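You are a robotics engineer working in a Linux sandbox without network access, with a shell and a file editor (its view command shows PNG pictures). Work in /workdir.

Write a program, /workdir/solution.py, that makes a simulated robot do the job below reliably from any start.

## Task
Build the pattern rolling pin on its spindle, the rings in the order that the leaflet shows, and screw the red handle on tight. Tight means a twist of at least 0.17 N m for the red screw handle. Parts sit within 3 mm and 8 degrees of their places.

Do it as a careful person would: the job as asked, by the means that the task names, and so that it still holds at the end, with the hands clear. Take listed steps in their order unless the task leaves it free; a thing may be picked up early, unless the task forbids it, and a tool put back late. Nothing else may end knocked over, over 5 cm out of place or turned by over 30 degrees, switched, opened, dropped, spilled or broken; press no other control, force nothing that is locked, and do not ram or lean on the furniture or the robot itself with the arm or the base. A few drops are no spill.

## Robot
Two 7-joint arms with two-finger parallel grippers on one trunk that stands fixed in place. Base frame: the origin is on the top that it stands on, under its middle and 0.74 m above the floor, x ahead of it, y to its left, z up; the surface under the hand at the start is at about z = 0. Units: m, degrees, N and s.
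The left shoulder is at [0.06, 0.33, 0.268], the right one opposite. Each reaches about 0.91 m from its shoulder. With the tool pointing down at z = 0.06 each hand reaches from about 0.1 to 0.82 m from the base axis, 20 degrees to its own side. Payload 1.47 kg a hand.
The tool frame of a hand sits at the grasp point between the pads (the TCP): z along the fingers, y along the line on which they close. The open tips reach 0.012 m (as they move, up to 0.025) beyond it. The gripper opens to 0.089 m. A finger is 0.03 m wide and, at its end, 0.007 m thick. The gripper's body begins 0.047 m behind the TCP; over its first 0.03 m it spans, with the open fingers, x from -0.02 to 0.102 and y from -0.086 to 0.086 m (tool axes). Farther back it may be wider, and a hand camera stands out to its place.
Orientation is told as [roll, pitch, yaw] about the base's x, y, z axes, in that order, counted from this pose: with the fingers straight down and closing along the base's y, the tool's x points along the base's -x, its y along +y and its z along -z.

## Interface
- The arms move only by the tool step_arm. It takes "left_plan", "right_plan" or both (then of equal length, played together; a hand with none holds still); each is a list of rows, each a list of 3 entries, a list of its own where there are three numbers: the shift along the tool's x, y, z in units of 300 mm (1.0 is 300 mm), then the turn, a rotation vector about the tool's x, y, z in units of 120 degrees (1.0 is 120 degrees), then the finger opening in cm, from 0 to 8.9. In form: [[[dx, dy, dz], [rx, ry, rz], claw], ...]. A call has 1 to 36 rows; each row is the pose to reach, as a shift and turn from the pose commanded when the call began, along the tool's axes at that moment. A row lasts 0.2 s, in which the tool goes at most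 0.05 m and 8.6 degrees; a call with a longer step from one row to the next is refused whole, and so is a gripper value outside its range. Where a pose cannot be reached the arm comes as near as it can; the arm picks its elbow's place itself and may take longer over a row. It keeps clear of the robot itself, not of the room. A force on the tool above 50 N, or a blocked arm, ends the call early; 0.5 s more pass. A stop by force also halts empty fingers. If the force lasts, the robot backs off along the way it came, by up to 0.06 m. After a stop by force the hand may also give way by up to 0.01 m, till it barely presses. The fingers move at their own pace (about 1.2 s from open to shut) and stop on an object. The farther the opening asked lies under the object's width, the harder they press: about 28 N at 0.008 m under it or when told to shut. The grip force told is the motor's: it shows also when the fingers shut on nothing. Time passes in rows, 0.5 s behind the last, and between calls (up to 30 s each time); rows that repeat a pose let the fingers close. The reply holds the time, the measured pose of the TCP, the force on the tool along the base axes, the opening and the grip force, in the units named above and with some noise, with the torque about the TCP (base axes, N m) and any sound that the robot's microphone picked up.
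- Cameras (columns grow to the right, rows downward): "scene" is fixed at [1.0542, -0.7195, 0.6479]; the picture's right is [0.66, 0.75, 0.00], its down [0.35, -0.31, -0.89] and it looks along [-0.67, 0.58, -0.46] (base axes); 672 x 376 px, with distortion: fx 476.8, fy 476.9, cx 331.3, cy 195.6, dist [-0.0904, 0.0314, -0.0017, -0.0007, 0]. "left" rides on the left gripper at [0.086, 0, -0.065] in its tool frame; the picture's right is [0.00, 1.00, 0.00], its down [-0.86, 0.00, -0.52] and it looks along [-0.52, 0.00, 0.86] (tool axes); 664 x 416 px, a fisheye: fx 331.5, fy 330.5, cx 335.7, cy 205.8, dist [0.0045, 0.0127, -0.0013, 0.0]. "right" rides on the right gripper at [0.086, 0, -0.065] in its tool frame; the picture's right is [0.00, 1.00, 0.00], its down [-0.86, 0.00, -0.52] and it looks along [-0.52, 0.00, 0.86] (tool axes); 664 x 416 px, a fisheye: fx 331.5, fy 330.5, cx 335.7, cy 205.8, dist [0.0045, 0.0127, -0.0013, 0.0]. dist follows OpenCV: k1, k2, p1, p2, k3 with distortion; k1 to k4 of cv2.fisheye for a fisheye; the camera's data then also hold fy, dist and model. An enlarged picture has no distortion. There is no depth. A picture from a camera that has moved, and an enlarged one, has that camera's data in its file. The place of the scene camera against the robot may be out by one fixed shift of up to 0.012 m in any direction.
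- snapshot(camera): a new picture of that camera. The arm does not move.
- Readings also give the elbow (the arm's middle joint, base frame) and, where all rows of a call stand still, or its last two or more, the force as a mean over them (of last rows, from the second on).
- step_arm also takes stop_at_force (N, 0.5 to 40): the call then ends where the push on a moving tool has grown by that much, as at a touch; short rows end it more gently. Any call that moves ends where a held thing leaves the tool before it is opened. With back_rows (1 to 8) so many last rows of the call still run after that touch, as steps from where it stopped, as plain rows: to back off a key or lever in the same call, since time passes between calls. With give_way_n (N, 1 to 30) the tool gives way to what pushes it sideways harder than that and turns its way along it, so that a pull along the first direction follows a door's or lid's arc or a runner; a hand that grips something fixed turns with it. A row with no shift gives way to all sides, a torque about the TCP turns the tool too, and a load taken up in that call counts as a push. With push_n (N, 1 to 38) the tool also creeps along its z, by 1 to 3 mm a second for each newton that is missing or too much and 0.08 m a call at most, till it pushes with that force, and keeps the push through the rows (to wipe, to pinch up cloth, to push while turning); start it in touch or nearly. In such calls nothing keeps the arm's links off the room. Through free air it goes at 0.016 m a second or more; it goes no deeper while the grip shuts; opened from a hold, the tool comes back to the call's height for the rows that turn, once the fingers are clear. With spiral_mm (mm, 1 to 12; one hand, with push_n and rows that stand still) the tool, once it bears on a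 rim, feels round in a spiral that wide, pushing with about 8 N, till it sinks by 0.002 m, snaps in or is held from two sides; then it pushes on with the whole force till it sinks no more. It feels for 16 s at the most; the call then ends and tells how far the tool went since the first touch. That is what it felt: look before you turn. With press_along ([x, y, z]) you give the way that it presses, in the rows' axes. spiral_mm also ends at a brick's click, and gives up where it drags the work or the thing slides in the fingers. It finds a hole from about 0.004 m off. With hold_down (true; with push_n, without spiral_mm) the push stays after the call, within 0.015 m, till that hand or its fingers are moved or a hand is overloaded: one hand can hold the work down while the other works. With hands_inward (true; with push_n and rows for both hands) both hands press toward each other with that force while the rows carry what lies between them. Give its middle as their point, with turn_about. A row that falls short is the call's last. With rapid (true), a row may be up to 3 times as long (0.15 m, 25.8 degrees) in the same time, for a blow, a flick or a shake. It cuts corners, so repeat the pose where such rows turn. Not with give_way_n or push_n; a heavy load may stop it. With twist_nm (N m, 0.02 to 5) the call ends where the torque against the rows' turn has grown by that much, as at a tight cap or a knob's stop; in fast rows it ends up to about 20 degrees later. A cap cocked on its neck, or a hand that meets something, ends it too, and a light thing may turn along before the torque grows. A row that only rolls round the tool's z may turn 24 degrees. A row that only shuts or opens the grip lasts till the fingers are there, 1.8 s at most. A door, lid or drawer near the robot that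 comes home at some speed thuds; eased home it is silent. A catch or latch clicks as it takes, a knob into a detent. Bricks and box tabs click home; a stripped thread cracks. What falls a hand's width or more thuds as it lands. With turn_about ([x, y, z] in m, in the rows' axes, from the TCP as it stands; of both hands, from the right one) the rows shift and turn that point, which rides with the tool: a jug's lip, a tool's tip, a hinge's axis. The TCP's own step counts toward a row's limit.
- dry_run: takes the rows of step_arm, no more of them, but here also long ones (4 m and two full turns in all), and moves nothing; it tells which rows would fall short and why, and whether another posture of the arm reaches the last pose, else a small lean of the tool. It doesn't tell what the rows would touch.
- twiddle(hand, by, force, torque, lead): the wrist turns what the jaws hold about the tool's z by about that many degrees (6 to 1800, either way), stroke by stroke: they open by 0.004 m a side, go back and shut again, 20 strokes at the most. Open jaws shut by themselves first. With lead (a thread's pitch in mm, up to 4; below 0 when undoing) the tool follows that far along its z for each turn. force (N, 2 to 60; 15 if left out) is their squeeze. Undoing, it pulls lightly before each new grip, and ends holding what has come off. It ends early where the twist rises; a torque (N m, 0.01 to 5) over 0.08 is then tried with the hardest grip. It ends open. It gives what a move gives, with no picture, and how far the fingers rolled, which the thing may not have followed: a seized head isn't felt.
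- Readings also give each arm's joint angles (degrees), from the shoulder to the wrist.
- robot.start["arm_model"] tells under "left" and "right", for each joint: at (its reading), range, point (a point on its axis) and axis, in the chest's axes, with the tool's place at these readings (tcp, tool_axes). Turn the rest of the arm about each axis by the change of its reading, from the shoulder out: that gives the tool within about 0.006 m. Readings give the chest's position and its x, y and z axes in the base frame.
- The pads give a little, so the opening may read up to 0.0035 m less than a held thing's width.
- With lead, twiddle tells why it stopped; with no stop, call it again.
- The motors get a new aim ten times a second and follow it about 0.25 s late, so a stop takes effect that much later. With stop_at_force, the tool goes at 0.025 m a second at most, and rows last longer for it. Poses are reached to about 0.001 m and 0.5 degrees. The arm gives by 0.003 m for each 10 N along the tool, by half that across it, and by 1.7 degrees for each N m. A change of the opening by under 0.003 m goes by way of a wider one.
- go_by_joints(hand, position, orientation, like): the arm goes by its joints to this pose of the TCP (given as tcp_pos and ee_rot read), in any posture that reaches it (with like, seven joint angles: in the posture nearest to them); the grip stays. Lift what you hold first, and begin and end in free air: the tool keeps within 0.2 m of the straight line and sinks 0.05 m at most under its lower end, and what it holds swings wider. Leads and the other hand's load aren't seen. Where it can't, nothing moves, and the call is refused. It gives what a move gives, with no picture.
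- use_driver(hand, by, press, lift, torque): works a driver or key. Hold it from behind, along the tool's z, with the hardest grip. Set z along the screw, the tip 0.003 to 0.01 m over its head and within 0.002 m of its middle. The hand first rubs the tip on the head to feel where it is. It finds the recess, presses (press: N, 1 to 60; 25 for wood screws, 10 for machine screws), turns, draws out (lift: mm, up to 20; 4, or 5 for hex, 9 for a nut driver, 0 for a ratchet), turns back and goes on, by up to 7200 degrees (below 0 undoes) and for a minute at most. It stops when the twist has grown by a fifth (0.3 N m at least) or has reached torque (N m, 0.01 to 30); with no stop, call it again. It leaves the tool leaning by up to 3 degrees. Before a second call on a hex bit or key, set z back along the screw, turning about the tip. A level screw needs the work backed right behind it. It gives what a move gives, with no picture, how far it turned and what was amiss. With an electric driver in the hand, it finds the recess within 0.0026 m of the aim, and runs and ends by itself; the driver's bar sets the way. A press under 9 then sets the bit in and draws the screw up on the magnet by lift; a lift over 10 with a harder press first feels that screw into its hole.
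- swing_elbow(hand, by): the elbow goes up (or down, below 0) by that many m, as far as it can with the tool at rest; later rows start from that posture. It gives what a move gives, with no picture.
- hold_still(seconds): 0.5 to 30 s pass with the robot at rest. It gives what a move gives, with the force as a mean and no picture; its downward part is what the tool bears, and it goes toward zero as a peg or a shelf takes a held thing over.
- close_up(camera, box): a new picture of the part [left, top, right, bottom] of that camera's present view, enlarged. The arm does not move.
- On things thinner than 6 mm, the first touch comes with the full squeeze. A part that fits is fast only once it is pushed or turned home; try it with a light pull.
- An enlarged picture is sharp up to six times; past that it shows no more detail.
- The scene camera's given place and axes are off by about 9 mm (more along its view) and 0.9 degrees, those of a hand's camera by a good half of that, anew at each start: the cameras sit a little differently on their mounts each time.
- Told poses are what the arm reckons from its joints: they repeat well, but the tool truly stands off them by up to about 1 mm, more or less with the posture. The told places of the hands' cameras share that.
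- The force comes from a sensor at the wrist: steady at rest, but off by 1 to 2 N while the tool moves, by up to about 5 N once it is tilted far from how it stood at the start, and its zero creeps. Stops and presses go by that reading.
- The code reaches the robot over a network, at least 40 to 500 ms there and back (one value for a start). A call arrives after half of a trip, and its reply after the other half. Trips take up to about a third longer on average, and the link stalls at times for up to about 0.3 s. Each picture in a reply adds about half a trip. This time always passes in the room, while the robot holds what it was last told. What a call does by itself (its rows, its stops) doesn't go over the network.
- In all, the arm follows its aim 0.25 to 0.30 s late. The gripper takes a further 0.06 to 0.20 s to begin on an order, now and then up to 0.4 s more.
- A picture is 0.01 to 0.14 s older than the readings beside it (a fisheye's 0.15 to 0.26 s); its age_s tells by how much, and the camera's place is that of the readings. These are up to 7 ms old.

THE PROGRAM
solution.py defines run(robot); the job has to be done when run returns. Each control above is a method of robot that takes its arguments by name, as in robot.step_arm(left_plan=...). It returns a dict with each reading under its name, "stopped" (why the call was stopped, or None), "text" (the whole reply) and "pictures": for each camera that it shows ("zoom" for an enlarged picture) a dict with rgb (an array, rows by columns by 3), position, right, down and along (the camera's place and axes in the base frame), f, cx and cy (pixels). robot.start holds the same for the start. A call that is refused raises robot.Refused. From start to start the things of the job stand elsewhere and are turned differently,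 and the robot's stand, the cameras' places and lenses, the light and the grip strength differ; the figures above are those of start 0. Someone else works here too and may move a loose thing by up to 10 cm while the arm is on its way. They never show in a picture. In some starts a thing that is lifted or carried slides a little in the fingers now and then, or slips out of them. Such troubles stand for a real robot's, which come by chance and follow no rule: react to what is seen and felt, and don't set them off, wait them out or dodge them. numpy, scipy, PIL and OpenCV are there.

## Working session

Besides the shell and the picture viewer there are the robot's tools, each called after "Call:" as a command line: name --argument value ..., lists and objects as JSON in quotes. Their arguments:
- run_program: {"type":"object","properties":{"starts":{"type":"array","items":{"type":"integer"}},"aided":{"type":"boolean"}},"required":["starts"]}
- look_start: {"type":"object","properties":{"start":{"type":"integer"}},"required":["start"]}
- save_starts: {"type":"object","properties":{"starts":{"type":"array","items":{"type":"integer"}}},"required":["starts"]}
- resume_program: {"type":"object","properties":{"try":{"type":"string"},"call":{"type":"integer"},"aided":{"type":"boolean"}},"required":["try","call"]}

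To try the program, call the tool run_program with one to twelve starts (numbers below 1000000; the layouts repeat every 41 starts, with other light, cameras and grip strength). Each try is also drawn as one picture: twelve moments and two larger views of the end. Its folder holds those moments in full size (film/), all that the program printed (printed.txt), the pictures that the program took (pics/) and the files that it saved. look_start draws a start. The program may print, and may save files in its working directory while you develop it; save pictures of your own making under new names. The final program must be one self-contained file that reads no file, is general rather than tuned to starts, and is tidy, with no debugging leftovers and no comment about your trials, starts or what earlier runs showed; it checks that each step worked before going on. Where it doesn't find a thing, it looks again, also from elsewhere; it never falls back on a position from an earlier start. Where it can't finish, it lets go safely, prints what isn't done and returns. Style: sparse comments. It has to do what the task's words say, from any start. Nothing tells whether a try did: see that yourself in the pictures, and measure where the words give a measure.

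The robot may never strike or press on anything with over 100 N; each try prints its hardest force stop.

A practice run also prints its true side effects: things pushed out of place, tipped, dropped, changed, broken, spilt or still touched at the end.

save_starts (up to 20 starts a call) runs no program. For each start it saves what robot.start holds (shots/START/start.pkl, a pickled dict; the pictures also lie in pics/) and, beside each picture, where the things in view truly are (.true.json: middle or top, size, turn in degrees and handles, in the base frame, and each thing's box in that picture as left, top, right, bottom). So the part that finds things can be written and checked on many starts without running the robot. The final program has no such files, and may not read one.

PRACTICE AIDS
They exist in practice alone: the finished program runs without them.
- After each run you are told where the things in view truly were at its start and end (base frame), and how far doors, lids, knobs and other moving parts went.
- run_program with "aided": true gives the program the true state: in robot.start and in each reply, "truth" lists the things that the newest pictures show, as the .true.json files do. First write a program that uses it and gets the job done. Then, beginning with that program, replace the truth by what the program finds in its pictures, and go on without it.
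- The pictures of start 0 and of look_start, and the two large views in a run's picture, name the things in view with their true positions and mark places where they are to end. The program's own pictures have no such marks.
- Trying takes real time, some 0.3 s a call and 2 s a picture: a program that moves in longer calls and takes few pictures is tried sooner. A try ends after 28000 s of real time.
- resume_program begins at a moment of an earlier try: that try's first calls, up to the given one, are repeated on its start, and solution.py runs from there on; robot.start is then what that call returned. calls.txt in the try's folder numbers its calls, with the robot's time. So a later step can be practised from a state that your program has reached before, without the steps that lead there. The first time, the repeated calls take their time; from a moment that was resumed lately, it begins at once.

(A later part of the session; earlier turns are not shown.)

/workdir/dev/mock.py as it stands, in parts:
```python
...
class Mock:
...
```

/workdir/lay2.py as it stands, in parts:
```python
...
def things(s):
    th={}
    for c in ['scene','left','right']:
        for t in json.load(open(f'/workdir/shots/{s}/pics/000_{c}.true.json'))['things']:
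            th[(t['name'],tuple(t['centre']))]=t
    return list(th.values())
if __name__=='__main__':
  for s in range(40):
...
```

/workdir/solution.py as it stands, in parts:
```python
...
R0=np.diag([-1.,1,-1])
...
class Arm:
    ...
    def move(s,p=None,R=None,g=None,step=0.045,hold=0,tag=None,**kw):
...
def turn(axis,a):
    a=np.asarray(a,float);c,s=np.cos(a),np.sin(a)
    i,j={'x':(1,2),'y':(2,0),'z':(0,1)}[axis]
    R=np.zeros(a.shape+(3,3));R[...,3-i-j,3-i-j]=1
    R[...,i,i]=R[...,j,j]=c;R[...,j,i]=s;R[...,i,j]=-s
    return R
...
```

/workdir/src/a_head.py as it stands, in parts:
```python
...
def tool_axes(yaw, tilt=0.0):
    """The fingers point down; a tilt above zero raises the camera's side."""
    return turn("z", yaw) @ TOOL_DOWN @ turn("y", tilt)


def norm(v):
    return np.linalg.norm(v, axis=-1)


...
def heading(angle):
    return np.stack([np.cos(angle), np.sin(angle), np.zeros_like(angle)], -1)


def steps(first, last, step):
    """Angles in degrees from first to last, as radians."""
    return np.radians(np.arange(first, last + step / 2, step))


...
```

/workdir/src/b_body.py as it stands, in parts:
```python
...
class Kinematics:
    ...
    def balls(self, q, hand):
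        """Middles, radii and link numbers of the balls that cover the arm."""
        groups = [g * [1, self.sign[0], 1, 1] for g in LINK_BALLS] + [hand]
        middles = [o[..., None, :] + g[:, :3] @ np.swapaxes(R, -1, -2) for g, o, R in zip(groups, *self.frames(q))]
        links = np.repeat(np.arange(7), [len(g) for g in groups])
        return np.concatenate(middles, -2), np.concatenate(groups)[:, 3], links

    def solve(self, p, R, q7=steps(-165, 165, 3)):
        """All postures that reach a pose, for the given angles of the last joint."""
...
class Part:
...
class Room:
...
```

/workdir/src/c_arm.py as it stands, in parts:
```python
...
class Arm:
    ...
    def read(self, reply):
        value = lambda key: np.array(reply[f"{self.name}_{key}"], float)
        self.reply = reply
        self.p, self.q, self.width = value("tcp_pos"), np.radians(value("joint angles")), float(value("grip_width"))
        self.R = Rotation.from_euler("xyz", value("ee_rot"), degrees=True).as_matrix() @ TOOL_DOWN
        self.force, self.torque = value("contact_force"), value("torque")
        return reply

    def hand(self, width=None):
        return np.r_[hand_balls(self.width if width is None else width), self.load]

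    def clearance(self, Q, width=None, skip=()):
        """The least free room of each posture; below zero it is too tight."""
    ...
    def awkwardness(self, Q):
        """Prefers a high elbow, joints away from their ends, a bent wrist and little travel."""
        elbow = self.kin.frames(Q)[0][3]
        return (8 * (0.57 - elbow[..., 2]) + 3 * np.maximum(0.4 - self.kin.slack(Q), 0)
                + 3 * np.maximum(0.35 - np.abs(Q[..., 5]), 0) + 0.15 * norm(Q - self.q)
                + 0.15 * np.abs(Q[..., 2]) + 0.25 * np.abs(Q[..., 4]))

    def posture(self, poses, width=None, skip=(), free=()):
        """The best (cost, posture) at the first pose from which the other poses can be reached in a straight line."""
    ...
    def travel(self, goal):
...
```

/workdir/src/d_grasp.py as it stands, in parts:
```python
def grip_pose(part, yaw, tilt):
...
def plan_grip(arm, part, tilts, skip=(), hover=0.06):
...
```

```bash
cd /workdir; cat > src/e_view.py <<'E'

# ---------------------------------------------------------------- pictures

class View:
    """A picture with its camera; the fix is the camera's shift and turn on its mount, in its own axes."""

    def __init__(self, picture, fix=np.zeros(6)):
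        self.picture, self.rgb = picture, picture.get("rgb")
        axes = np.array([picture["right"], picture["down"], picture["along"]], float).T
        self.eye = np.array(picture["position"]) + axes @ fix[:3]
        self.axes = axes @ Rotation.from_rotvec(fix[3:]).as_matrix()

    def project(self, P):
        """Pixels of points; far outside of the picture for those behind the camera or beyond its lens."""
        lens = self.picture
        x, y, z = np.moveaxis((P - self.eye) @ self.axes, -1, 0)
        r = np.hypot(x, y) + 1e-12
        angle = np.arctan2(r, z)
        if lens.get("model") == "fisheye":
            scale = angle * np.polyval([*lens["dist"][::-1], 1], angle ** 2) / r
            x, y, limit = x * scale, y * scale, 1.12
        else:
            x, y, limit = x / np.maximum(z, 1e-6), y / np.maximum(z, 1e-6), 1.35
            if "dist" in lens:
                k1, k2, p1, p2, k3 = lens["dist"]
                r2, limit = x * x + y * y, 0.9
                gain = np.polyval([k3, k2, k1, 1], r2)
                x, y = x * gain + 2 * p1 * x * y + p2 * (r2 + 2 * x * x), y * gain + 2 * p2 * x * y + p1 * (r2 + 2 * y * y)
        pixels = np.stack([lens["f"] * x + lens["cx"], lens.get("fy", lens["f"]) * y + lens["cy"]], -1)
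        return np.where((angle < limit)[..., None], pixels, -1e4)

    def shows(self, P, border=0):
        pixels = self.project(P)
        return ((pixels >= border) & (pixels <= np.array(self.rgb.shape[1::-1]) - 1 - border)).all(-1)

    def sample(self, P, image=None):
        """Colours at a two-dimensional array of points."""
        pixels = self.project(P).astype(np.float32)
        image = self.rgb.astype(np.float32) if image is None else image
        return cv2.remap(image, pixels[..., 0], pixels[..., 1], cv2.INTER_LINEAR, borderMode=cv2.BORDER_REPLICATE)

    def onto(self, P, z):
        """Where the lines of sight through P meet the height z."""
        return self.eye + (P - self.eye) * ((z - self.eye[2]) / (P[..., 2] - self.eye[2]))[..., None]


class Camera:
    def __init__(self, arm):
        self.arm, self.fix = arm, np.zeros(6)
        self.lens = arm.robot.start["pictures"][arm.name]
        view = View(self.lens)
        self.mount_p, self.mount_R = (view.eye - arm.p) @ arm.R, arm.R.T @ view.axes

    def at_pose(self, p, R):
        right, down, along = (R @ self.mount_R).T
        return View({**self.lens, "position": p + R @ self.mount_p, "right": right, "down": down, "along": along}, self.fix)

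    def snapshot(self):
        return View(self.arm.robot.snapshot(camera=self.arm.name)["pictures"][self.arm.name], self.fix)

    def close_up(self, middle, radius):
        now = self.at_pose(self.arm.p, self.arm.R)
        size = np.array(now.rgb.shape[1::-1])
        half = np.clip(self.lens["f"] * radius / norm(middle - now.eye), 45, size[1] / 2)
        pixel = np.clip(now.project(middle), half, size - half)
        reply = self.arm.robot.close_up(camera=self.arm.name, box=[*map(float, pixel - half), *map(float, pixel + half)])
        return View(reply["pictures"]["zoom"], self.fix)

E
cat > dev/e4.py <<'E'
import pickle
np.set_printoptions(precision=4,suppress=True,linewidth=200)
def kind_of(n):
    for k in ('spacer','disc','handle')+RINGS:
        if k in n: return k
def true_room(th,room):
    room.parts=[]
    for t in th:
        if 'spindle' in t['name']:
            room.spindle=np.array(t['centre'][:2]);room.spindle_yaw=np.radians(t['yaw'])
            n=heading(room.spindle_yaw+np.pi/2);room.wall=(n,n[:2]@room.spindle+0.55)
        elif 'leaflet' in t['name']:
            y=np.radians(t['yaw']);room.leaflet=np.r_[np.array(t['centre'][:2])-0.0965*heading(y+np.pi/2)[:2],y]
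        else: room.parts.append(Part(kind_of(t['name']),t['centre'],np.radians(t['yaw'])))
    if room.leaflet is None: room.leaflet=np.r_[room.spindle+[0.2,0.27],0]
class Log:
    def __init__(s,robot): s.r=robot;s.start=robot.start;s.Refused=robot.Refused;s.n=0;s.log={};s.truth=robot.start.get('truth')
    def __getattr__(s,name):
        def f(**kw):
            s.n+=1
            r=getattr(s.r,name)(**kw);s.truth=r.get('truth')
            s.log[s.n]=(name,kw,{k:v for k,v in r.items() if k!='pictures'})
            ex={k:v for k,v in r.items() if not k.startswith(('left_','right_','chest','text','clock','truth','pictures','left joints','right joints')) and v is not None}
            if ex and name not in('close_up','snapshot'): print('   #',s.n,name,ex)
            if name=='go_by_joints':
                d=np.array(r[kw['hand']+'_joint angles'])-kw['like']
                if abs(d).max()>5: print('   #',s.n,'like off',d.round())
            return r
        return f
def show(A,tag):
    print(tag,'t',A.reply['clock'],'p',A.p,'err',((A.p-A.aim_p)*1000).round(1),'F',A.force,'T',A.torque,'w',A.width,A.reply[A.name+'_grip_force'],'q',np.degrees(A.q).round())
def park(arm):
    room=arm.room
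    work=np.array([at(xy,z) for xy in [p.xy for p in room.parts]+[room.spindle] for z in (0.1,0.3,0.5)])
    work=np.r_[work,(work+arm.other.kin.shoulder)/2+0.2*UP]
    Q=np.concatenate([arm.kin.solve(at(arm.kin.shoulder,z)+r*heading(a),tool_axes(a+y),steps(-150,150,10)) for z in (0.45,0.58) for r in (0.22,0.32) for a in steps(-90,90,15) for y in steps(0,270,90)])
    Q=Q[arm.awkwardness(Q)<2.5]
    P,radii,link=arm.kin.balls(Q,arm.hand())
    away=norm(P[:,link>2][:,::4,None]-work).min((1,2))
    cost=0.3*arm.awkwardness(Q)+0.2*norm(Q-arm.q)-12*np.minimum(away,0.3)+60*np.maximum(0.025-arm.clearance(Q),0)
    arm.travel(Q[cost.argmin()])
def run(robot):
    robot=Log(robot)
    try: job(robot)
    finally: pickle.dump(robot.log,open('log.pkl','wb'))
def job(robot):
    room=Room();true_room(robot.truth,room)
    A=Arm(robot,'right',room);B=Arm(robot,'left',room);A.other=B;B.other=A
    cam=Camera(A)
    def tr(*names):
        print('     TRUE',[(t['name'],t['centre'],t['yaw'],t['tilt']) for t in robot.truth if norm(np.array(t['centre'][:2])-room.spindle)<0.04 and any(n in t['name'] for n in names)])
    park(B);show(B,'park')
    level=FOOT_Z
    for n,kind in enumerate(['green','spacer','yellow','spacer','red','spacer','blue','spacer','brown','disc','handle']):
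        part=[p for p in room.parts if p.kind==kind][0]
        cost,q,yaw,tilt,gap=plan_grip(A,part,[0])
        print('==',kind,part.xy,cost)
        A.travel(q);A.move(opening=2*part.radius+0.018,rest=1)
        cam.close_up(at(part.xy,part.height),0.055)
        p,R=grip_pose(part,yaw,0)
        A.move(p,R,pace=0.012);show(A,'down')
        A.move(opening=2*part.radius-0.012);show(A,'shut')
        room.parts.remove(part)
        off=(at(part.xy,0)-p)@R;rel=part.yaw-yaw
        A.move(p+0.06*UP,rest=1)
        cam.close_up(A.p+R@off+part.height*UP,0.035)
        A.load=np.array([[*(off+[x,0,-0.008]),0.012] for x in (-part.radius+0.012,part.radius-0.012)])
        def pose(z,y): 
            R=tool_axes(y);return at(room.spindle,z)-R@off,R
        opts=[]
        for y in room.spindle_yaw-rel+steps(0,270,90):
            f=A.posture([pose(0.275,y),pose(0.22,y),pose(0.165,y)],free=('spindle',))
            if f: opts.append((*f,y))
        _,q,y=min(opts,key=lambda o:o[0])
        A.travel(q);A.move(rest=1);show(A,'over')
        cam.close_up(at(room.spindle,0.262),0.06);tr(kind,'spindle')
        A.move(*pose(0.238,y))
        if kind=='handle': break
        end=max(level-0.002,TIP_Z-PALM+0.004-off[2])
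        A.move(*pose(end,y),pace=0.01,stop_at_force=6);show(A,'in')
        if n==0:
            A.move(*pose(0.185,y));p0,R0=A.aim_p,A.aim_R
            for d in (0.001,0.002,0.003,0.004,0,-0.001,-0.002,-0.003,-0.004,0):
                A.move(p0+[d,0,0],rest=2);show(A,' dx %.3f'%d);print('      mean',A.reply.get('right_mean force'))
            for d in (3,6,9,12,0,-3,-6,-9,-12,0):
                A.move(p0,turn('z',np.radians(d))@R0,rest=2);show(A,' da %.0f'%d)
                if abs(d)==12: cam.snapshot();tr(kind,'spindle')
            A.move(*pose(end,y))
        A.move(opening=2*part.radius+0.012);A.load=np.zeros((0,4))
        A.move(at(A.aim_p,0.28),rest=1)
        level+=part.height
        cam.close_up(at(room.spindle,(level+0.233)/2),0.06);tr(kind,'spindle')
    A.move(*pose(0.215,y),pace=0.005,stop_at_force=4);show(A,'touch');print(A.p[2]-off[2])
    cam.snapshot();tr('handle','disc','spindle')
E
cat src/[a-e]_*.py dev/e4.py > solution.py
cat > /tmp/t.py <<'E'
for f in ('src/a_head','src/b_body','src/c_arm','src/d_grasp','dev/mock'): exec(open(f'/workdir/{f}.py').read())
rb=Mock(0);room=true_room(things(0));L=Arm(rb,'left',room)
def my(q):
    P,r,l=L.kin.balls(np.radians(q),L.hand());i=(P[:,1]+r).argmax();return round(P[i,1]+r[i],3),l[i],P[i].round(3)
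print(my([11.7,-39,-1.9,113.6,-1.2,105,-170.2]), my([10.1, -28.8, 3.4, 106.9, 1.7, 101.9, -166.6]))
for s in (1,5,6,9,13,27): print(s,my(Mock(s).start['left_joint angles']))
E
python3 /tmp/t.py
```

```text
(np.float64(0.481), np.int64(3), array([-0.067,  0.435,  0.527])) (np.float64(0.463), np.int64(3), array([-0.017,  0.417,  0.552]))
1 (np.float64(0.475), np.int64(3), array([0.065, 0.429, 0.559]))
5 (np.float64(0.479), np.int64(3), array([0.016, 0.433, 0.554]))
6 (np.float64(0.484), np.int64(3), array([0.046, 0.438, 0.555]))
9 (np.float64(0.484), np.int64(3), array([0.004, 0.438, 0.55 ]))
13 (np.float64(0.483), np.int64(3), array([0.065, 0.437, 0.556]))
27 (np.float64(0.481), np.int64(3), array([0.053, 0.435, 0.556]))
```

Call:
run_program --starts '[37]' --aided true

```text
start 37: the program crashed; ended at 20 s after 15 calls; force stops 0; side effects: none; picture: runs/008_start37/film.png
truly, at the start (base frame, m): green leaf ring middle [0.259, -0.272, 0.009], turned 78.0 degrees; white spacer middle [0.224, -0.096, 0.005], turned 117.0 degrees; yellow dot ring middle [0.377, -0.223, 0.009], turned 9.0 degrees; white spacer middle [0.479, -0.15, 0.005], turned 53.0 degrees; red diamond ring middle [0.309, 0.111, 0.009], turned 156.0 degrees; white spacer middle [0.174, 0.056, 0.005], turned 85.0 degrees; blue stripe ring middle [0.218, 0.148, 0.009], turned 88.0 degrees; white spacer middle [0.578, -0.064, 0.005], turned 87.0 degrees; brown cross ring middle [0.273, -0.013, 0.009], turned -138.0 degrees; wooden end disc middle [0.504, -0.06, 0.005], turned 97.0 degrees; red screw handle middle [0.445, 0.04, 0.028], turned -147.0 degrees; square spindle middle [0.4, -0.07, 0.123], turned 0.0 degrees; pin leaflet middle [0.553, 0.33, 0.133],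 turned -3.0 degrees
truly, at the end (base frame, m): green leaf ring middle [0.269, -0.284, 0.009], turned 85.0 degrees; white spacer middle [0.224, -0.096, 0.005], turned 117.0 degrees; yellow dot ring middle [0.377, -0.223, 0.009], turned 9.0 degrees; white spacer middle [0.479, -0.15, 0.005], turned 53.0 degrees; red diamond ring middle [0.309, 0.111, 0.009], turned 156.0 degrees; white spacer middle [0.174, 0.056, 0.005], turned 85.0 degrees; blue stripe ring middle [0.218, 0.148, 0.009], turned 88.0 degrees; white spacer middle [0.578, -0.064, 0.005], turned 87.0 degrees; brown cross ring middle [0.273, -0.013, 0.009], turned -138.0 degrees; wooden end disc middle [0.504, -0.06, 0.005], turned 97.0 degrees; red screw handle middle [0.445, 0.04, 0.028], turned -147.0 degrees; square spindle middle [0.4, -0.07, 0.123], turned 0.0 degrees; pin leaflet middle [0.553, 0.33, 0.133], turned -3.0 degrees
park t 5.0 p [0.3792 0.3301 0.4502] err [-0.7  0.3  0.2] F [-0.1 -0.1  0. ] T [0.02 0.   0.  ] w 0.0889 0.0 q [-25. -27.  16. 104.   7. 102. -98.]
== green [ 0.259 -0.272] 1.6334914689687041
down t 16.3 p [ 0.259  -0.2721  0.0234] err [ 0.  -0.1  0.2] F [ 0.2 -0.1  0. ] T [0.01 0.02 0.  ] w 0.0729 0.2 q [ 124.  -21.  -94.  157.  135.  -30. -139.]
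shut t 17.7 p [ 0.259  -0.2721  0.0234] err [ 0.  -0.1  0.2] F [ 0.  -0.3  0.1] T [ 0.03  0.02 -0.01] w 0.055 28.1 q [ 124.  -20.  -94.  157.  135.  -30. -139.]
   # 15 go_by_joints {'stopped': 'stopped (right hand): the held thing left the tool; the commanded pose is now the measured one', 'stopped (right hand)': 'the held thing left the tool; the commanded pose is now the measured one'}
   # 15 like off [ 13.  -5. -15.  10.  35. -29. -13.]
Traceback (most recent call last):
  File "solution.py", line 534, in run
    try: job(robot)
         ~~~^^^^^^^
  File "solution.py", line 565, in job
    A.travel(q);A.move(rest=1);show(A,'over')
    ~~~~~~~~^^^
  File "solution.py", line 369, in travel
    raise Trouble(reply["stopped"])
<run_path>.Trouble: stopped (right hand): the held thing left the tool; the commanded pose is now the measured one
```

```bash
cd /workdir; cat > dev/mont.py <<'E'
import sys,cv2,numpy as np,glob
def mont(files,cols,h,out='/workdir/pics/m.png',label=True):
    ims=[]
    for f in files:
        im=cv2.imread(f) if isinstance(f,str) else f
        im=cv2.resize(im,None,fx=h/im.shape[0],fy=h/im.shape[0],interpolation=cv2.INTER_AREA)
        if isinstance(f,str) and label: cv2.putText(im,f.split('/')[-1][:-4],(3,14),0,.45,(255,0,255),1)
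        ims.append(im)
    w=max(i.shape[1] for i in ims)
    ims=[np.pad(i,((0,0),(0,w-i.shape[1]),(0,0))) for i in ims]
    ims+=[ims[0]*0]*(-len(ims)%cols)
    cv2.imwrite(out,np.vstack([np.hstack(ims[i:i+cols]) for i in range(0,len(ims),cols)]))
if __name__=='__main__':
    mont(sum([sorted(glob.glob(a)) for a in sys.argv[3:]],[]),int(sys.argv[1]),int(sys.argv[2]))
E
cat runs/008_start37/calls.txt | tr '\n' ';'; python3 - <<'E'
import pickle,numpy as np
L=pickle.load(open('/workdir/runs/008_start37/log.pkl','rb'))
for n,(name,kw,r) in L.items():
    if name=='go_by_joints': print(n,kw['hand'],np.round(kw['position'],3),np.round(kw['like']),r[kw['hand']+'_tcp_pos'],r[kw['hand']+'_joint angles'],r['right_grip_width'])
E
python3 dev/mont.py 3 330 'runs/008_start37/pics/*zoom.png' 'runs/008_start37/film/0[89]*' 'runs/008_start37/film/1*'
```

```text
1 2.2 s go_by_joints;2 3.5 s go_by_joints;3 5.0 s go_by_joints;4 7.2 s go_by_joints;5 8.8 s go_by_joints;6 10.3 s go_by_joints;7 11.9 s go_by_joints;8 13.0 s go_by_joints;9 14.4 s step_arm;10 14.5 s close_up;11 16.3 s step_arm;12 17.7 s step_arm;13 19.1 s step_arm;14 19.2 s close_up;15 20.2 s go_by_joints;1 left [0.412 0.221 0.393] [  15.  -19.    4.  108.   -2.   92. -140.] [0.4121, 0.2208, 0.3937] [15.5, -18.6, 3.1, 108.3, -2.2, 91.6, -139.4] 0.0889
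2 left [0.423 0.32  0.422] [ -13.  -17.   15.  101.   -2.   99. -135.] [0.4229, 0.3201, 0.4225] [-11.1, -16.6, 13.0, 100.8, -2.0, 99.0, -134.8] 0.0889
3 left [0.38 0.33 0.45] [ -28.  -27.   18.  104.    9.  102. -100.] [0.3792, 0.3301, 0.4502] [-25.0, -27.0, 16.4, 104.2, 7.5, 101.7, -98.5] 0.0889
4 right [ 0.361 -0.015  0.435] [  71.  -33.  -33.  125.   27.   57. -140.] [0.3612, -0.0157, 0.4342] [71.0, -33.0, -32.6, 125.2, 26.6, 57.0, -140.7] 0.0889
5 right [ 0.472 -0.022  0.436] [  78.  -33.  -41.  134.   66.   20. -143.] [0.4719, -0.0222, 0.4359] [78.1, -33.0, -40.6, 133.7, 66.5, 20.0, -142.9] 0.0889
6 right [ 0.484 -0.15   0.259] [  86.  -33.  -49.  142.  106.  -17. -145.] [0.4841, -0.1501, 0.2584] [86.9, -34.3, -49.3, 143.1, 102.6, -18.6, -141.9] 0.0889
7 right [ 0.259 -0.272  0.133] [  93.  -33.  -57.  151.  145.  -54. -147.] [0.2585, -0.2721, 0.133] [93.5, -34.4, -57.1, 151.3, 144.6, -54.6, -146.2] 0.0889
8 right [ 0.259 -0.272  0.083] [ 100.  -26.  -68.  154.  143.  -43. -147.] [0.2592, -0.2716, 0.0828] [101.1, -27.2, -68.5, 154.2, 141.9, -43.3, -145.4] 0.0889
15 right [ 0.475 -0.163  0.189] [  87.  -22.  -54.  145.  107.  -14. -133.] [0.2607, -0.2712, 0.083] [100.7, -27.1, -68.4, 154.1, 142.0, -43.0, -145.8] 0.0429
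```

View /workdir/pics/m.png

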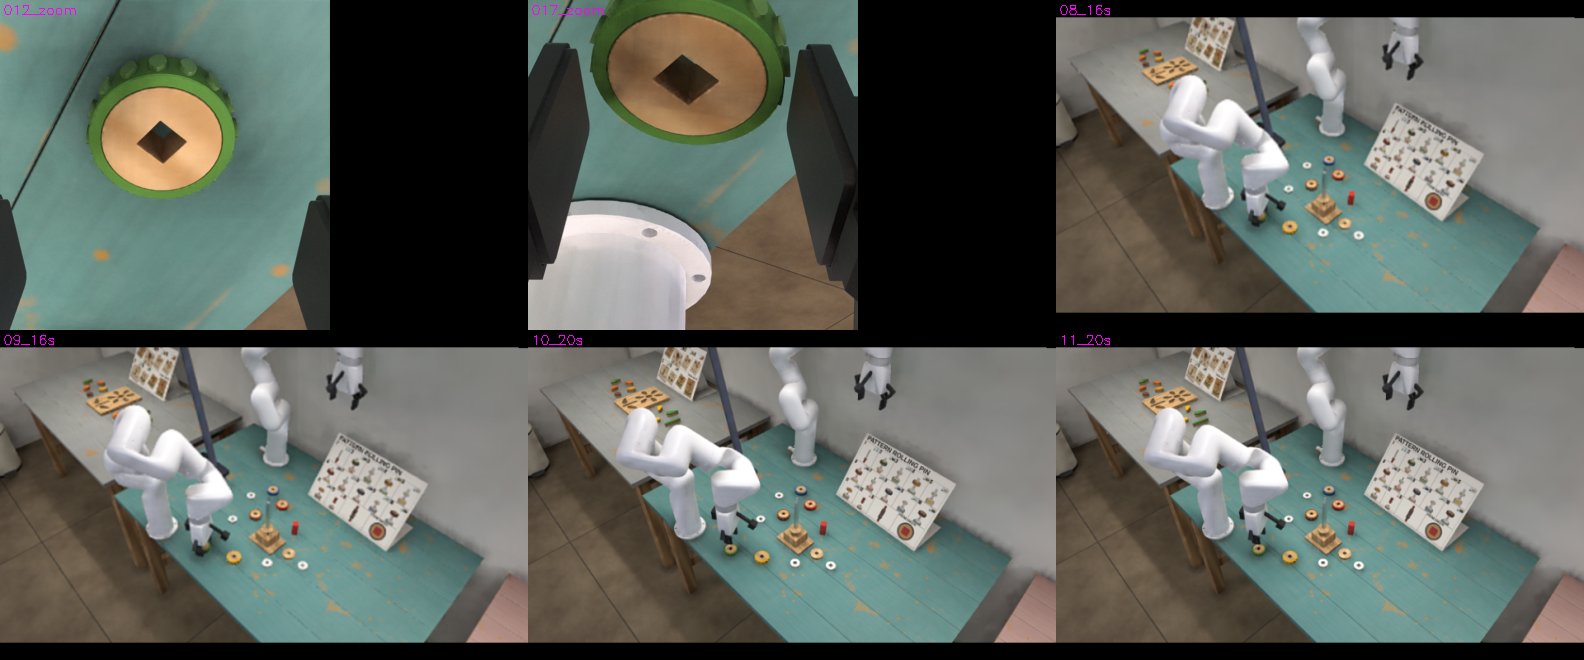

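```bash
cd /workdir; python3 - <<'E'
s=open('dev/e4.py').read()
s=s.replace("""    for n,kind in enumerate(['green','spacer','yellow','spacer','red','spacer','blue','spacer','brown','disc','handle']):
""","""    def one(n,kind,level):
""")
s=s.replace("if kind=='handle': break","if kind=='handle': return pose,y,off")
s=s.replace("""    A.move(*pose(0.215,y),pace=0.005""","""    for n,kind in enumerate(['green','spacer','yellow','spacer','red','spacer','blue','spacer','brown','disc','handle']):
        for k in range(3):
            try: res=one(n,kind,level);break
            except Trouble as e:
                print('TROUBLE',e);A.load=np.zeros((0,4));A.move(A.p+0.03*UP,opening=0.08,rest=3);robot.snapshot(camera='scene');true_room(robot.truth,room)
                room.parts=[p for p in room.parts if norm(p.xy-room.spindle)>0.02]
        level+=SIZES[kind][1]
    pose,y,off=res
    A.move(*pose(0.215,y),pace=0.005""")
s=s.replace("s.log[s.n]=(name,kw,{k:v for k,v in r.items() if k!='pictures'})","s.log[s.n]=(name,kw,r)")
open('dev/e4.py','w').write(s)
E
cat src/[a-e]_*.py dev/e4.py > solution.py
```

```text
(no output)
```

Call:
run_program --starts '[37]' --aided true

```text
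start 37: the program ran to its end; ended at 293 s after 242 calls; force stops 0; side effects: pp handle is still touched; picture: runs/009_start37/film.png
truly, at the start (base frame, m): green leaf ring middle [0.259, -0.272, 0.009], turned 78.0 degrees; white spacer middle [0.224, -0.096, 0.005], turned 117.0 degrees; yellow dot ring middle [0.377, -0.223, 0.009], turned 9.0 degrees; white spacer middle [0.479, -0.15, 0.005], turned 53.0 degrees; red diamond ring middle [0.309, 0.111, 0.009], turned 156.0 degrees; white spacer middle [0.174, 0.056, 0.005], turned 85.0 degrees; blue stripe ring middle [0.218, 0.148, 0.009], turned 88.0 degrees; white spacer middle [0.578, -0.064, 0.005], turned 87.0 degrees; brown cross ring middle [0.273, -0.013, 0.009], turned -138.0 degrees; wooden end disc middle [0.504, -0.06, 0.005], turned 97.0 degrees; red screw handle middle [0.445, 0.04, 0.028], turned -147.0 degrees; square spindle middle [0.4, -0.07, 0.123], turned 0.0 degrees; pin leaflet middle [0.553, 0.33, 0.133], turned -3.0 degrees
truly, at the end (base frame, m): green leaf ring middle [0.4, -0.07, 0.086], turned -4.0 degrees; white spacer middle [0.4, -0.071, 0.1], turned 88.0 degrees; yellow dot ring middle [0.4, -0.07, 0.114], turned 1.0 degrees; white spacer middle [0.4, -0.07, 0.128], turned 90.0 degrees; red diamond ring middle [0.4, -0.07, 0.142], turned 179.0 degrees; white spacer middle [0.4, -0.07, 0.155], turned 89.0 degrees; blue stripe ring middle [0.399, -0.07, 0.169], turned 89.0 degrees; white spacer middle [0.4, -0.07, 0.183], turned 90.0 degrees; brown cross ring middle [0.4, -0.071, 0.197], turned 178.0 degrees; wooden end disc middle [0.4, -0.07, 0.211], turned 88.0 degrees; red screw handle middle [0.4, -0.07, 0.252], turned 178.0 degrees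; square spindle middle [0.4, -0.07, 0.123], turned -2.0 degrees; pin leaflet middle [0.553, 0.33, 0.133], turned -3.0 degrees
9 p [ 0.4003 -0.0702  0.2172] err [ 0.3 -0.2 -0. ] F [-0.1  0.3  0.5] T [-0.03 -0.02 -0.01] w 0.055 27.6 q [  42.   -7.   -5.  126.   -1.   61. -118.]
     TRUE [('brown cross ring', [0.4, -0.07, 0.197], 178.0, 0), ('square spindle', [0.4, -0.07, 0.123], -2.0, 0)]
== disc [ 0.504 -0.06 ] 1.7915789656923136
down t 262.5 p [ 0.5039 -0.0602  0.0246] err [-0.1 -0.2  0.4] F [-0.3 -0.1  0.3] T [ 0.02 -0.05 -0.01] w 0.0667 0.1 q [  19.   28.   13.  117.  -10.   36. -111.]
shut t 263.9 p [ 0.5037 -0.0602  0.0245] err [-0.3 -0.2  0.3] F [-0.5 -0.2  0.5] T [ 0.03 -0.08 -0.01] w 0.0476 28.0 q [  19.   28.   13.  117.  -10.   36. -111.]
over t 269.9 p [ 0.4006 -0.0695  0.2991] err [ 0.6  0.5 -0.1] F [ 0.   0.1 -0.3] T [-0.01  0.   -0.01] w 0.0476 28.6 q [  26.  -10.   10.  116.    2.   74. -105.]
     TRUE [('wooden end disc', [0.4, -0.069, 0.28], 88.0, 0), ('square spindle', [0.4, -0.07, 0.123], -2.0, 0)]
in t 272.9 p [ 0.4006 -0.0697  0.2306] err [0.6 0.3 1.4] F [-0.4 -0.6  3. ] T [ 0.07 -0.03 -0.01] w 0.0476 28.3 q [  26.   -8.   10.  125.    2.   63. -105.]
     TRUE [('wooden end disc', [0.4, -0.07, 0.211], 88.0, 0), ('square spindle', [0.4, -0.07, 0.123], -2.0, 0)]
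== handle [0.445 0.04 ] 1.0597418516960302
down t 283.8 p [0.4447 0.0403 0.0465] err [-0.3  0.3 -0.1] F [ 0.  -0.4  0. ] T [ 0.06 -0.02 -0.02] w 0.0417 0.1 q [ 31.  27.  13. 113. -10.  40. -72.]
shut t 285.2 p [0.4446 0.0403 0.0465] err [-0.4  0.3 -0.1] F [ 0.1 -0.4  0.2] T [ 0.06  0.03 -0.01] w 0.0242 27.9 q [ 31.  27.  14. 113. -10.  40. -72.]
over t 290.3 p [ 0.3994 -0.0696  0.3217] err [-0.6  0.4  0.1] F [ 0.  -0.2 -0.3] T [ 0.04  0.   -0.01] w 0.0242 27.7 q [ 33. -10.   4. 112.   1.  78. -51.]
     TRUE [('red screw handle', [0.399, -0.071, 0.303], 178.0, 0), ('square spindle', [0.4, -0.07, 0.123], -2.0, 0)]
   # 241 step_arm {'stopped': "stopped in row 5 (right hand): the force on the tool changed by as much as was asked; the commanded pose now lies on the row's line, as far along as the tool got", 'stopped in row 5 (right hand)': "the force on the tool changed by as much as was asked; the commanded pose now lies on the row's line, as far along as the tool got"}
touch t 293.0 p [ 0.3998 -0.0695  0.2706] err [-0.2  0.5 -0. ] F [0.2 0.1 0.7] T [ 0.1  -0.09  0.  ] w 0.0242 27.7 q [ 33.  -9.   4. 120.   1.  69. -51.]
0.22395715966386814
     TRUE [('wooden end disc', [0.4, -0.07, 0.211], 88.0, 0), ('red screw handle', [0.4, -0.07, 0.252], 178.0, 0), ('square spindle', [0.4, -0.07, 0.123], -2.0, 0)]
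```

```bash
cd /workdir; d=$(ls -d runs/*_start37 | tail -1); grep -v "^down\|^over\|^shut" $d/printed.txt | sed 's/ q \[.*//; s/the commanded pose.*//' | cut -c1-210
```

```text
park t 5.0 p [0.3795 0.3303 0.45  ] err [-0.4  0.5 -0. ] F [-0.1 -0.2  0.2] T [ 0.04 -0.01  0.  ] w 0.0889 0.0
== green [ 0.259 -0.272] 1.6334914689687041
   # 15 like off [ 0. -1.  0.  1. -6. -1.  6.]
TROUBLE the right arm refuses: it found no way there; nothing moved
== green [ 0.573 -0.16 ] 1.0789579875999076
     TRUE [('green leaf ring', [0.399, -0.07, 0.284], 0.0, 180), ('square spindle', [0.4, -0.07, 0.123], 0.0, 0)]
in t 42.0 p [ 0.4002 -0.07    0.1901] err [0.2 0.  0.1] F [ 0.1  0.  -0.6] T [0.   0.01 0.  ] w 0.055 27.3
 dx 0.001 t 44.1 p [ 0.4011 -0.0701  0.2081] err [ 0.1 -0.1 -0.1] F [ 0.1  0.  -0.6] T [0.   0.02 0.  ] w 0.055 27.9
      mean [0.27, 0.08, -0.63]
 dx 0.002 t 45.3 p [ 0.4026 -0.0701  0.2079] err [ 0.6 -0.1 -0.3] F [ 0.  -0.3 -0.4] T [0.04 0.02 0.  ] w 0.055 28.3
      mean [-0.09, -0.22, -0.3]
 dx 0.003 t 46.5 p [ 0.4025 -0.07    0.2079] err [-0.5  0.  -0.3] F [-0.3  0.  -0.5] T [ 0.   -0.04  0.  ] w 0.055 28.2
      mean [-0.17, -0.16, -0.48]
 dx 0.004 t 47.7 p [ 0.4037 -0.0701  0.2079] err [-0.3 -0.1 -0.3] F [-0.2 -0.3 -0.6] T [ 0.05 -0.01  0.  ] w 0.055 27.8
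      mean [-0.24, -0.26, -0.56]
 dx 0.000 t 49.0 p [ 0.4004 -0.0701  0.2077] err [ 0.4 -0.1 -0.5] F [ 0.  0. -1.] T [ 0.    0.01 -0.01] w 0.055 28.3
      mean [0.03, -0.07, -0.89]
 dx -0.001 t 50.2 p [ 0.3993 -0.0702  0.2085] err [ 0.3 -0.2  0.3] F [ 0.3 -0.1 -0.6] T [0.01 0.02 0.  ] w 0.055 27.9
      mean [0.33, -0.13, -0.56]
 dx -0.002 t 51.4 p [ 0.3979 -0.0703  0.2082] err [-0.1 -0.3  0. ] F [ 0.5  0.  -0.9] T [ 0.    0.07 -0.01] w 0.055 27.8
      mean [0.52, -0.01, -0.86]
 dx -0.003 t 52.6 p [ 0.3971 -0.0694  0.2081] err [ 0.1  0.6 -0.1] F [ 0.7 -0.1 -0.7] T [ 0.02  0.05 -0.01] w 0.055 27.9
      mean [0.71, -0.16, -0.65]
 dx -0.004 t 53.8 p [ 0.3968 -0.0704  0.2081] err [ 0.8 -0.4 -0.1] F [ 2.4  0.  -0.5] T [ 0.03  0.08 -0.02] w 0.055 28.2
      mean [2.18, 0.17, -0.44]
 dx 0.000 t 55.0 p [ 0.4    -0.07    0.2079] err [ 0.   0.  -0.3] F [ 0.1  0.1 -0.1] T [-0.02  0.01 -0.01] w 0.055 28.0
      mean [0.36, 0.08, -0.08]
 da 3 t 56.2 p [ 0.4    -0.07    0.2078] err [ 0.   0.  -0.4] F [ 0.5  0.1 -0.8] T [-0.02  0.06  0.  ] w 0.055 28.2
 da 6 t 57.5 p [ 0.4    -0.07    0.2078] err [ 0.   0.  -0.4] F [0.4 0.  0. ] T [ 0.02  0.01 -0.01] w 0.055 27.4
 da 9 t 58.7 p [ 0.4004 -0.0698  0.2077] err [ 0.4  0.2 -0.5] F [ 0.9  0.2 -0.1] T [ 0.02 -0.01 -0.19] w 0.055 27.9
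 da 12 t 59.9 p [ 0.4004 -0.0698  0.2078] err [ 0.4  0.2 -0.4] F [ 1.2  0.7 -2.6] T [ 0.03  0.07 -0.48] w 0.055 28.0
     TRUE [('green leaf ring', [0.4, -0.07, 0.194], 12.0, 180), ('square spindle', [0.4, -0.07, 0.123], 4.0, 0)]
 da 0 t 61.4 p [ 0.4005 -0.0699  0.2078] err [ 0.5  0.1 -0.4] F [ 0.5 -0.2 -0.2] T [ 0.04  0.08 -0.01] w 0.055 27.1
 da -3 t 62.6 p [ 0.4005 -0.07    0.2082] err [0.5 0.  0. ] F [ 0.6  0.1 -0.2] T [-0.02  0.09 -0.01] w 0.055 27.9
 da -6 t 63.8 p [ 0.4005 -0.07    0.208 ] err [ 0.5  0.  -0.2] F [ 0.3 -0.4  0.2] T [0.05 0.03 0.  ] w 0.055 27.5
 da -9 t 65.0 p [ 0.4004 -0.0699  0.208 ] err [ 0.4  0.1 -0.2] F [0.2 0.  0.4] T [0.06 0.05 0.08] w 0.055 28.2
 da -12 t 66.3 p [ 0.4003 -0.0698  0.208 ] err [ 0.3  0.2 -0.2] F [ 0.5 -0.3  0.1] T [-0.01  0.04  0.43] w 0.055 28.3
     TRUE [('green leaf ring', [0.4, -0.07, 0.194], -11.0, 180), ('square spindle', [0.4, -0.07, 0.123], -4.0, 0)]
 da 0 t 67.8 p [ 0.4004 -0.0701  0.2075] err [ 0.4 -0.1 -0.7] F [ 0.3  0.4 -0.5] T [-0.02  0.05  0.  ] w 0.055 28.1
     TRUE [('green leaf ring', [0.4, -0.07, 0.086], -4.0, 180), ('square spindle', [0.4, -0.07, 0.123], -2.0, 0)]
== spacer [ 0.224 -0.096] 0.6951123148460506
     TRUE [('white spacer', [0.4, -0.07, 0.28], 90.0, 0), ('square spindle', [0.4, -0.07, 0.123], -2.0, 0)]
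in t 89.9 p [ 0.3998 -0.07    0.1899] err [-0.2 -0.  -0.1] F [0.1 0.2 0.4] T [-0.03  0.03 -0.01] w 0.0355 28.0
     TRUE [('white spacer', [0.4, -0.07, 0.1], 88.0, 0), ('square spindle', [0.4, -0.07, 0.123], -2.0, 0)]
== yellow [ 0.377 -0.223] 0.27937011680495577
   # 87 go_by_joints {'stopped': 'stopped (right hand): the held thing left the tool; 
TROUBLE stopped (right hand): the held thing left the tool; 
== yellow [ 0.39  -0.192] 0.46987522579972935
     TRUE [('yellow dot ring', [0.4, -0.07, 0.284], -2.0, 0), ('square spindle', [0.4, -0.07, 0.123], -2.0, 0)]
in t 125.1 p [ 0.4    -0.0697  0.19  ] err [0.  0.3 0. ] F [0.1 0.  0. ] T [0.   0.01 0.  ] w 0.055 27.6
     TRUE [('yellow dot ring', [0.4, -0.07, 0.114], 1.0, 0), ('square spindle', [0.4, -0.07, 0.123], -2.0, 0)]
== spacer [ 0.48  -0.151] 0.991979544479654
   # 107 like off [-7.  0.  7.  0.  1.  0. -1.]
   # 115 like off [ 14.   0. -13.   0.  -1.  -0.   1.]
     TRUE [('white spacer', [0.4, -0.07, 0.1], 88.0, 0), ('white spacer', [0.4, -0.069, 0.28], 88.0, 0), ('square spindle', [0.4, -0.07, 0.123], -2.0, 0)]
in t 146.8 p [ 0.3999 -0.0701  0.1899] err [-0.1 -0.1 -0.1] F [ 0.1 -0.3 -0.2] T [ 0.05 -0.01  0.  ] w 0.0355 27.5
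     TRUE [('white spacer', [0.4, -0.07, 0.1], 88.0, 0), ('white spacer', [0.4, -0.07, 0.128], 89.0, 0), ('square spindle', [0.4, -0.07, 0.123], -2.0, 0)]
== red [0.309 0.111] 0.6358476429709969
     TRUE [('red diamond ring', [0.401, -0.07, 0.284], 178.0, 0), ('square spindle', [0.4, -0.07, 0.123], -2.0, 0)]
in t 167.1 p [ 0.3999 -0.07    0.1896] err [-0.1  0.  -0.4] F [ 0.2  0.1 -0.5] T [ 0.    0.03 -0.01] w 0.0542 27.2
     TRUE [('red diamond ring', [0.4, -0.07, 0.142], 179.0, 0), ('square spindle', [0.4, -0.07, 0.123], -2.0, 0)]
== spacer [0.174 0.056] 0.5788123678318041
     TRUE [('white spacer', [0.4, -0.07, 0.1], 88.0, 0), ('white spacer', [0.4, -0.07, 0.128], 90.0, 0), ('white spacer', [0.4, -0.07, 0.28], 87.0, 0), ('square spindle', [0.4, -0.07, 0.123], -2.0, 0)]
in t 190.0 p [ 0.3999 -0.0705  0.1901] err [-0.1 -0.5  0.1] F [ 0.3 -0.2 -0.1] T [0.03 0.02 0.  ] w 0.0351 28.7
     TRUE [('white spacer', [0.4, -0.07, 0.1], 88.0, 0), ('white spacer', [0.4, -0.07, 0.128], 90.0, 0), ('white spacer', [0.4, -0.07, 0.156], 89.0, 0), ('square spindle', [0.4, -0.07, 0.123], -2.0, 0)]
== blue [0.218 0.148] 0.6373022009637938
     TRUE [('blue stripe ring', [0.399, -0.07, 0.284], 88.0, 0), ('square spindle', [0.4, -0.07, 0.123], -2.0, 0)]
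in t 214.0 p [ 0.4    -0.0702  0.1899] err [ 0.  -0.2 -0.1] F [ 0.2  0.1 -0.2] T [ 0.    0.01 -0.01] w 0.055 27.9
     TRUE [('blue stripe ring', [0.4, -0.07, 0.17], 89.0, 0), ('square spindle', [0.4, -0.07, 0.123], -2.0, 0)]
== spacer [ 0.578 -0.064] 1.001924910029995
     TRUE [('white spacer', [0.4, -0.07, 0.1], 88.0, 0), ('white spacer', [0.4, -0.07, 0.128], 90.0, 0), ('white spacer', [0.4, -0.07, 0.156], 89.0, 0), ('white spacer', [0.4, -0.07, 0.28], 90.0, 0), ('square s
in t 233.8 p [ 0.4005 -0.0698  0.2043] err [0.5 0.2 1.8] F [-0.1 -0.4  3.5] T [-0.02  0.09 -0.01] w 0.0355 27.8
     TRUE [('white spacer', [0.4, -0.07, 0.1], 88.0, 0), ('white spacer', [0.4, -0.07, 0.128], 90.0, 0), ('white spacer', [0.4, -0.07, 0.155], 89.0, 0), ('white spacer', [0.4, -0.07, 0.183], 90.0, 0), ('square 
== brown [ 0.273 -0.013] 0.32986078765351523
   # 202 like off [-6.  0.  5. -0.  1.  0. -1.]
     TRUE [('brown cross ring', [0.401, -0.07, 0.279], 178.0, 0), ('square spindle', [0.4, -0.07, 0.123], -2.0, 0)]
   # 206 step_arm {'stopped': "stopped in row 6 (right hand): the force on the tool changed by as much as was asked; 
in t 253.9 p [ 0.4003 -0.0702  0.2172] err [ 0.3 -0.2 -0. ] F [-0.1  0.3  0.5] T [-0.03 -0.02 -0.01] w 0.055 27.6
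     TRUE [('brown cross ring', [0.4, -0.07, 0.197], 178.0, 0), ('square spindle', [0.4, -0.07, 0.123], -2.0, 0)]
== disc [ 0.504 -0.06 ] 1.7915789656923136
     TRUE [('wooden end disc', [0.4, -0.069, 0.28], 88.0, 0), ('square spindle', [0.4, -0.07, 0.123], -2.0, 0)]
in t 272.9 p [ 0.4006 -0.0697  0.2306] err [0.6 0.3 1.4] F [-0.4 -0.6  3. ] T [ 0.07 -0.03 -0.01] w 0.0476 28.3
     TRUE [('wooden end disc', [0.4, -0.07, 0.211], 88.0, 0), ('square spindle', [0.4, -0.07, 0.123], -2.0, 0)]
== handle [0.445 0.04 ] 1.0597418516960302
     TRUE [('red screw handle', [0.399, -0.071, 0.303], 178.0, 0), ('square spindle', [0.4, -0.07, 0.123], -2.0, 0)]
   # 241 step_arm {'stopped': "stopped in row 5 (right hand): the force on the tool changed by as much as was asked; 
touch t 293.0 p [ 0.3998 -0.0695  0.2706] err [-0.2  0.5 -0. ] F [0.2 0.1 0.7] T [ 0.1  -0.09  0.  ] w 0.0242 27.7
0.22395715966386814
     TRUE [('wooden end disc', [0.4, -0.07, 0.211], 88.0, 0), ('red screw handle', [0.4, -0.07, 0.252], 178.0, 0), ('square spindle', [0.4, -0.07, 0.123], -2.0, 0)]
```

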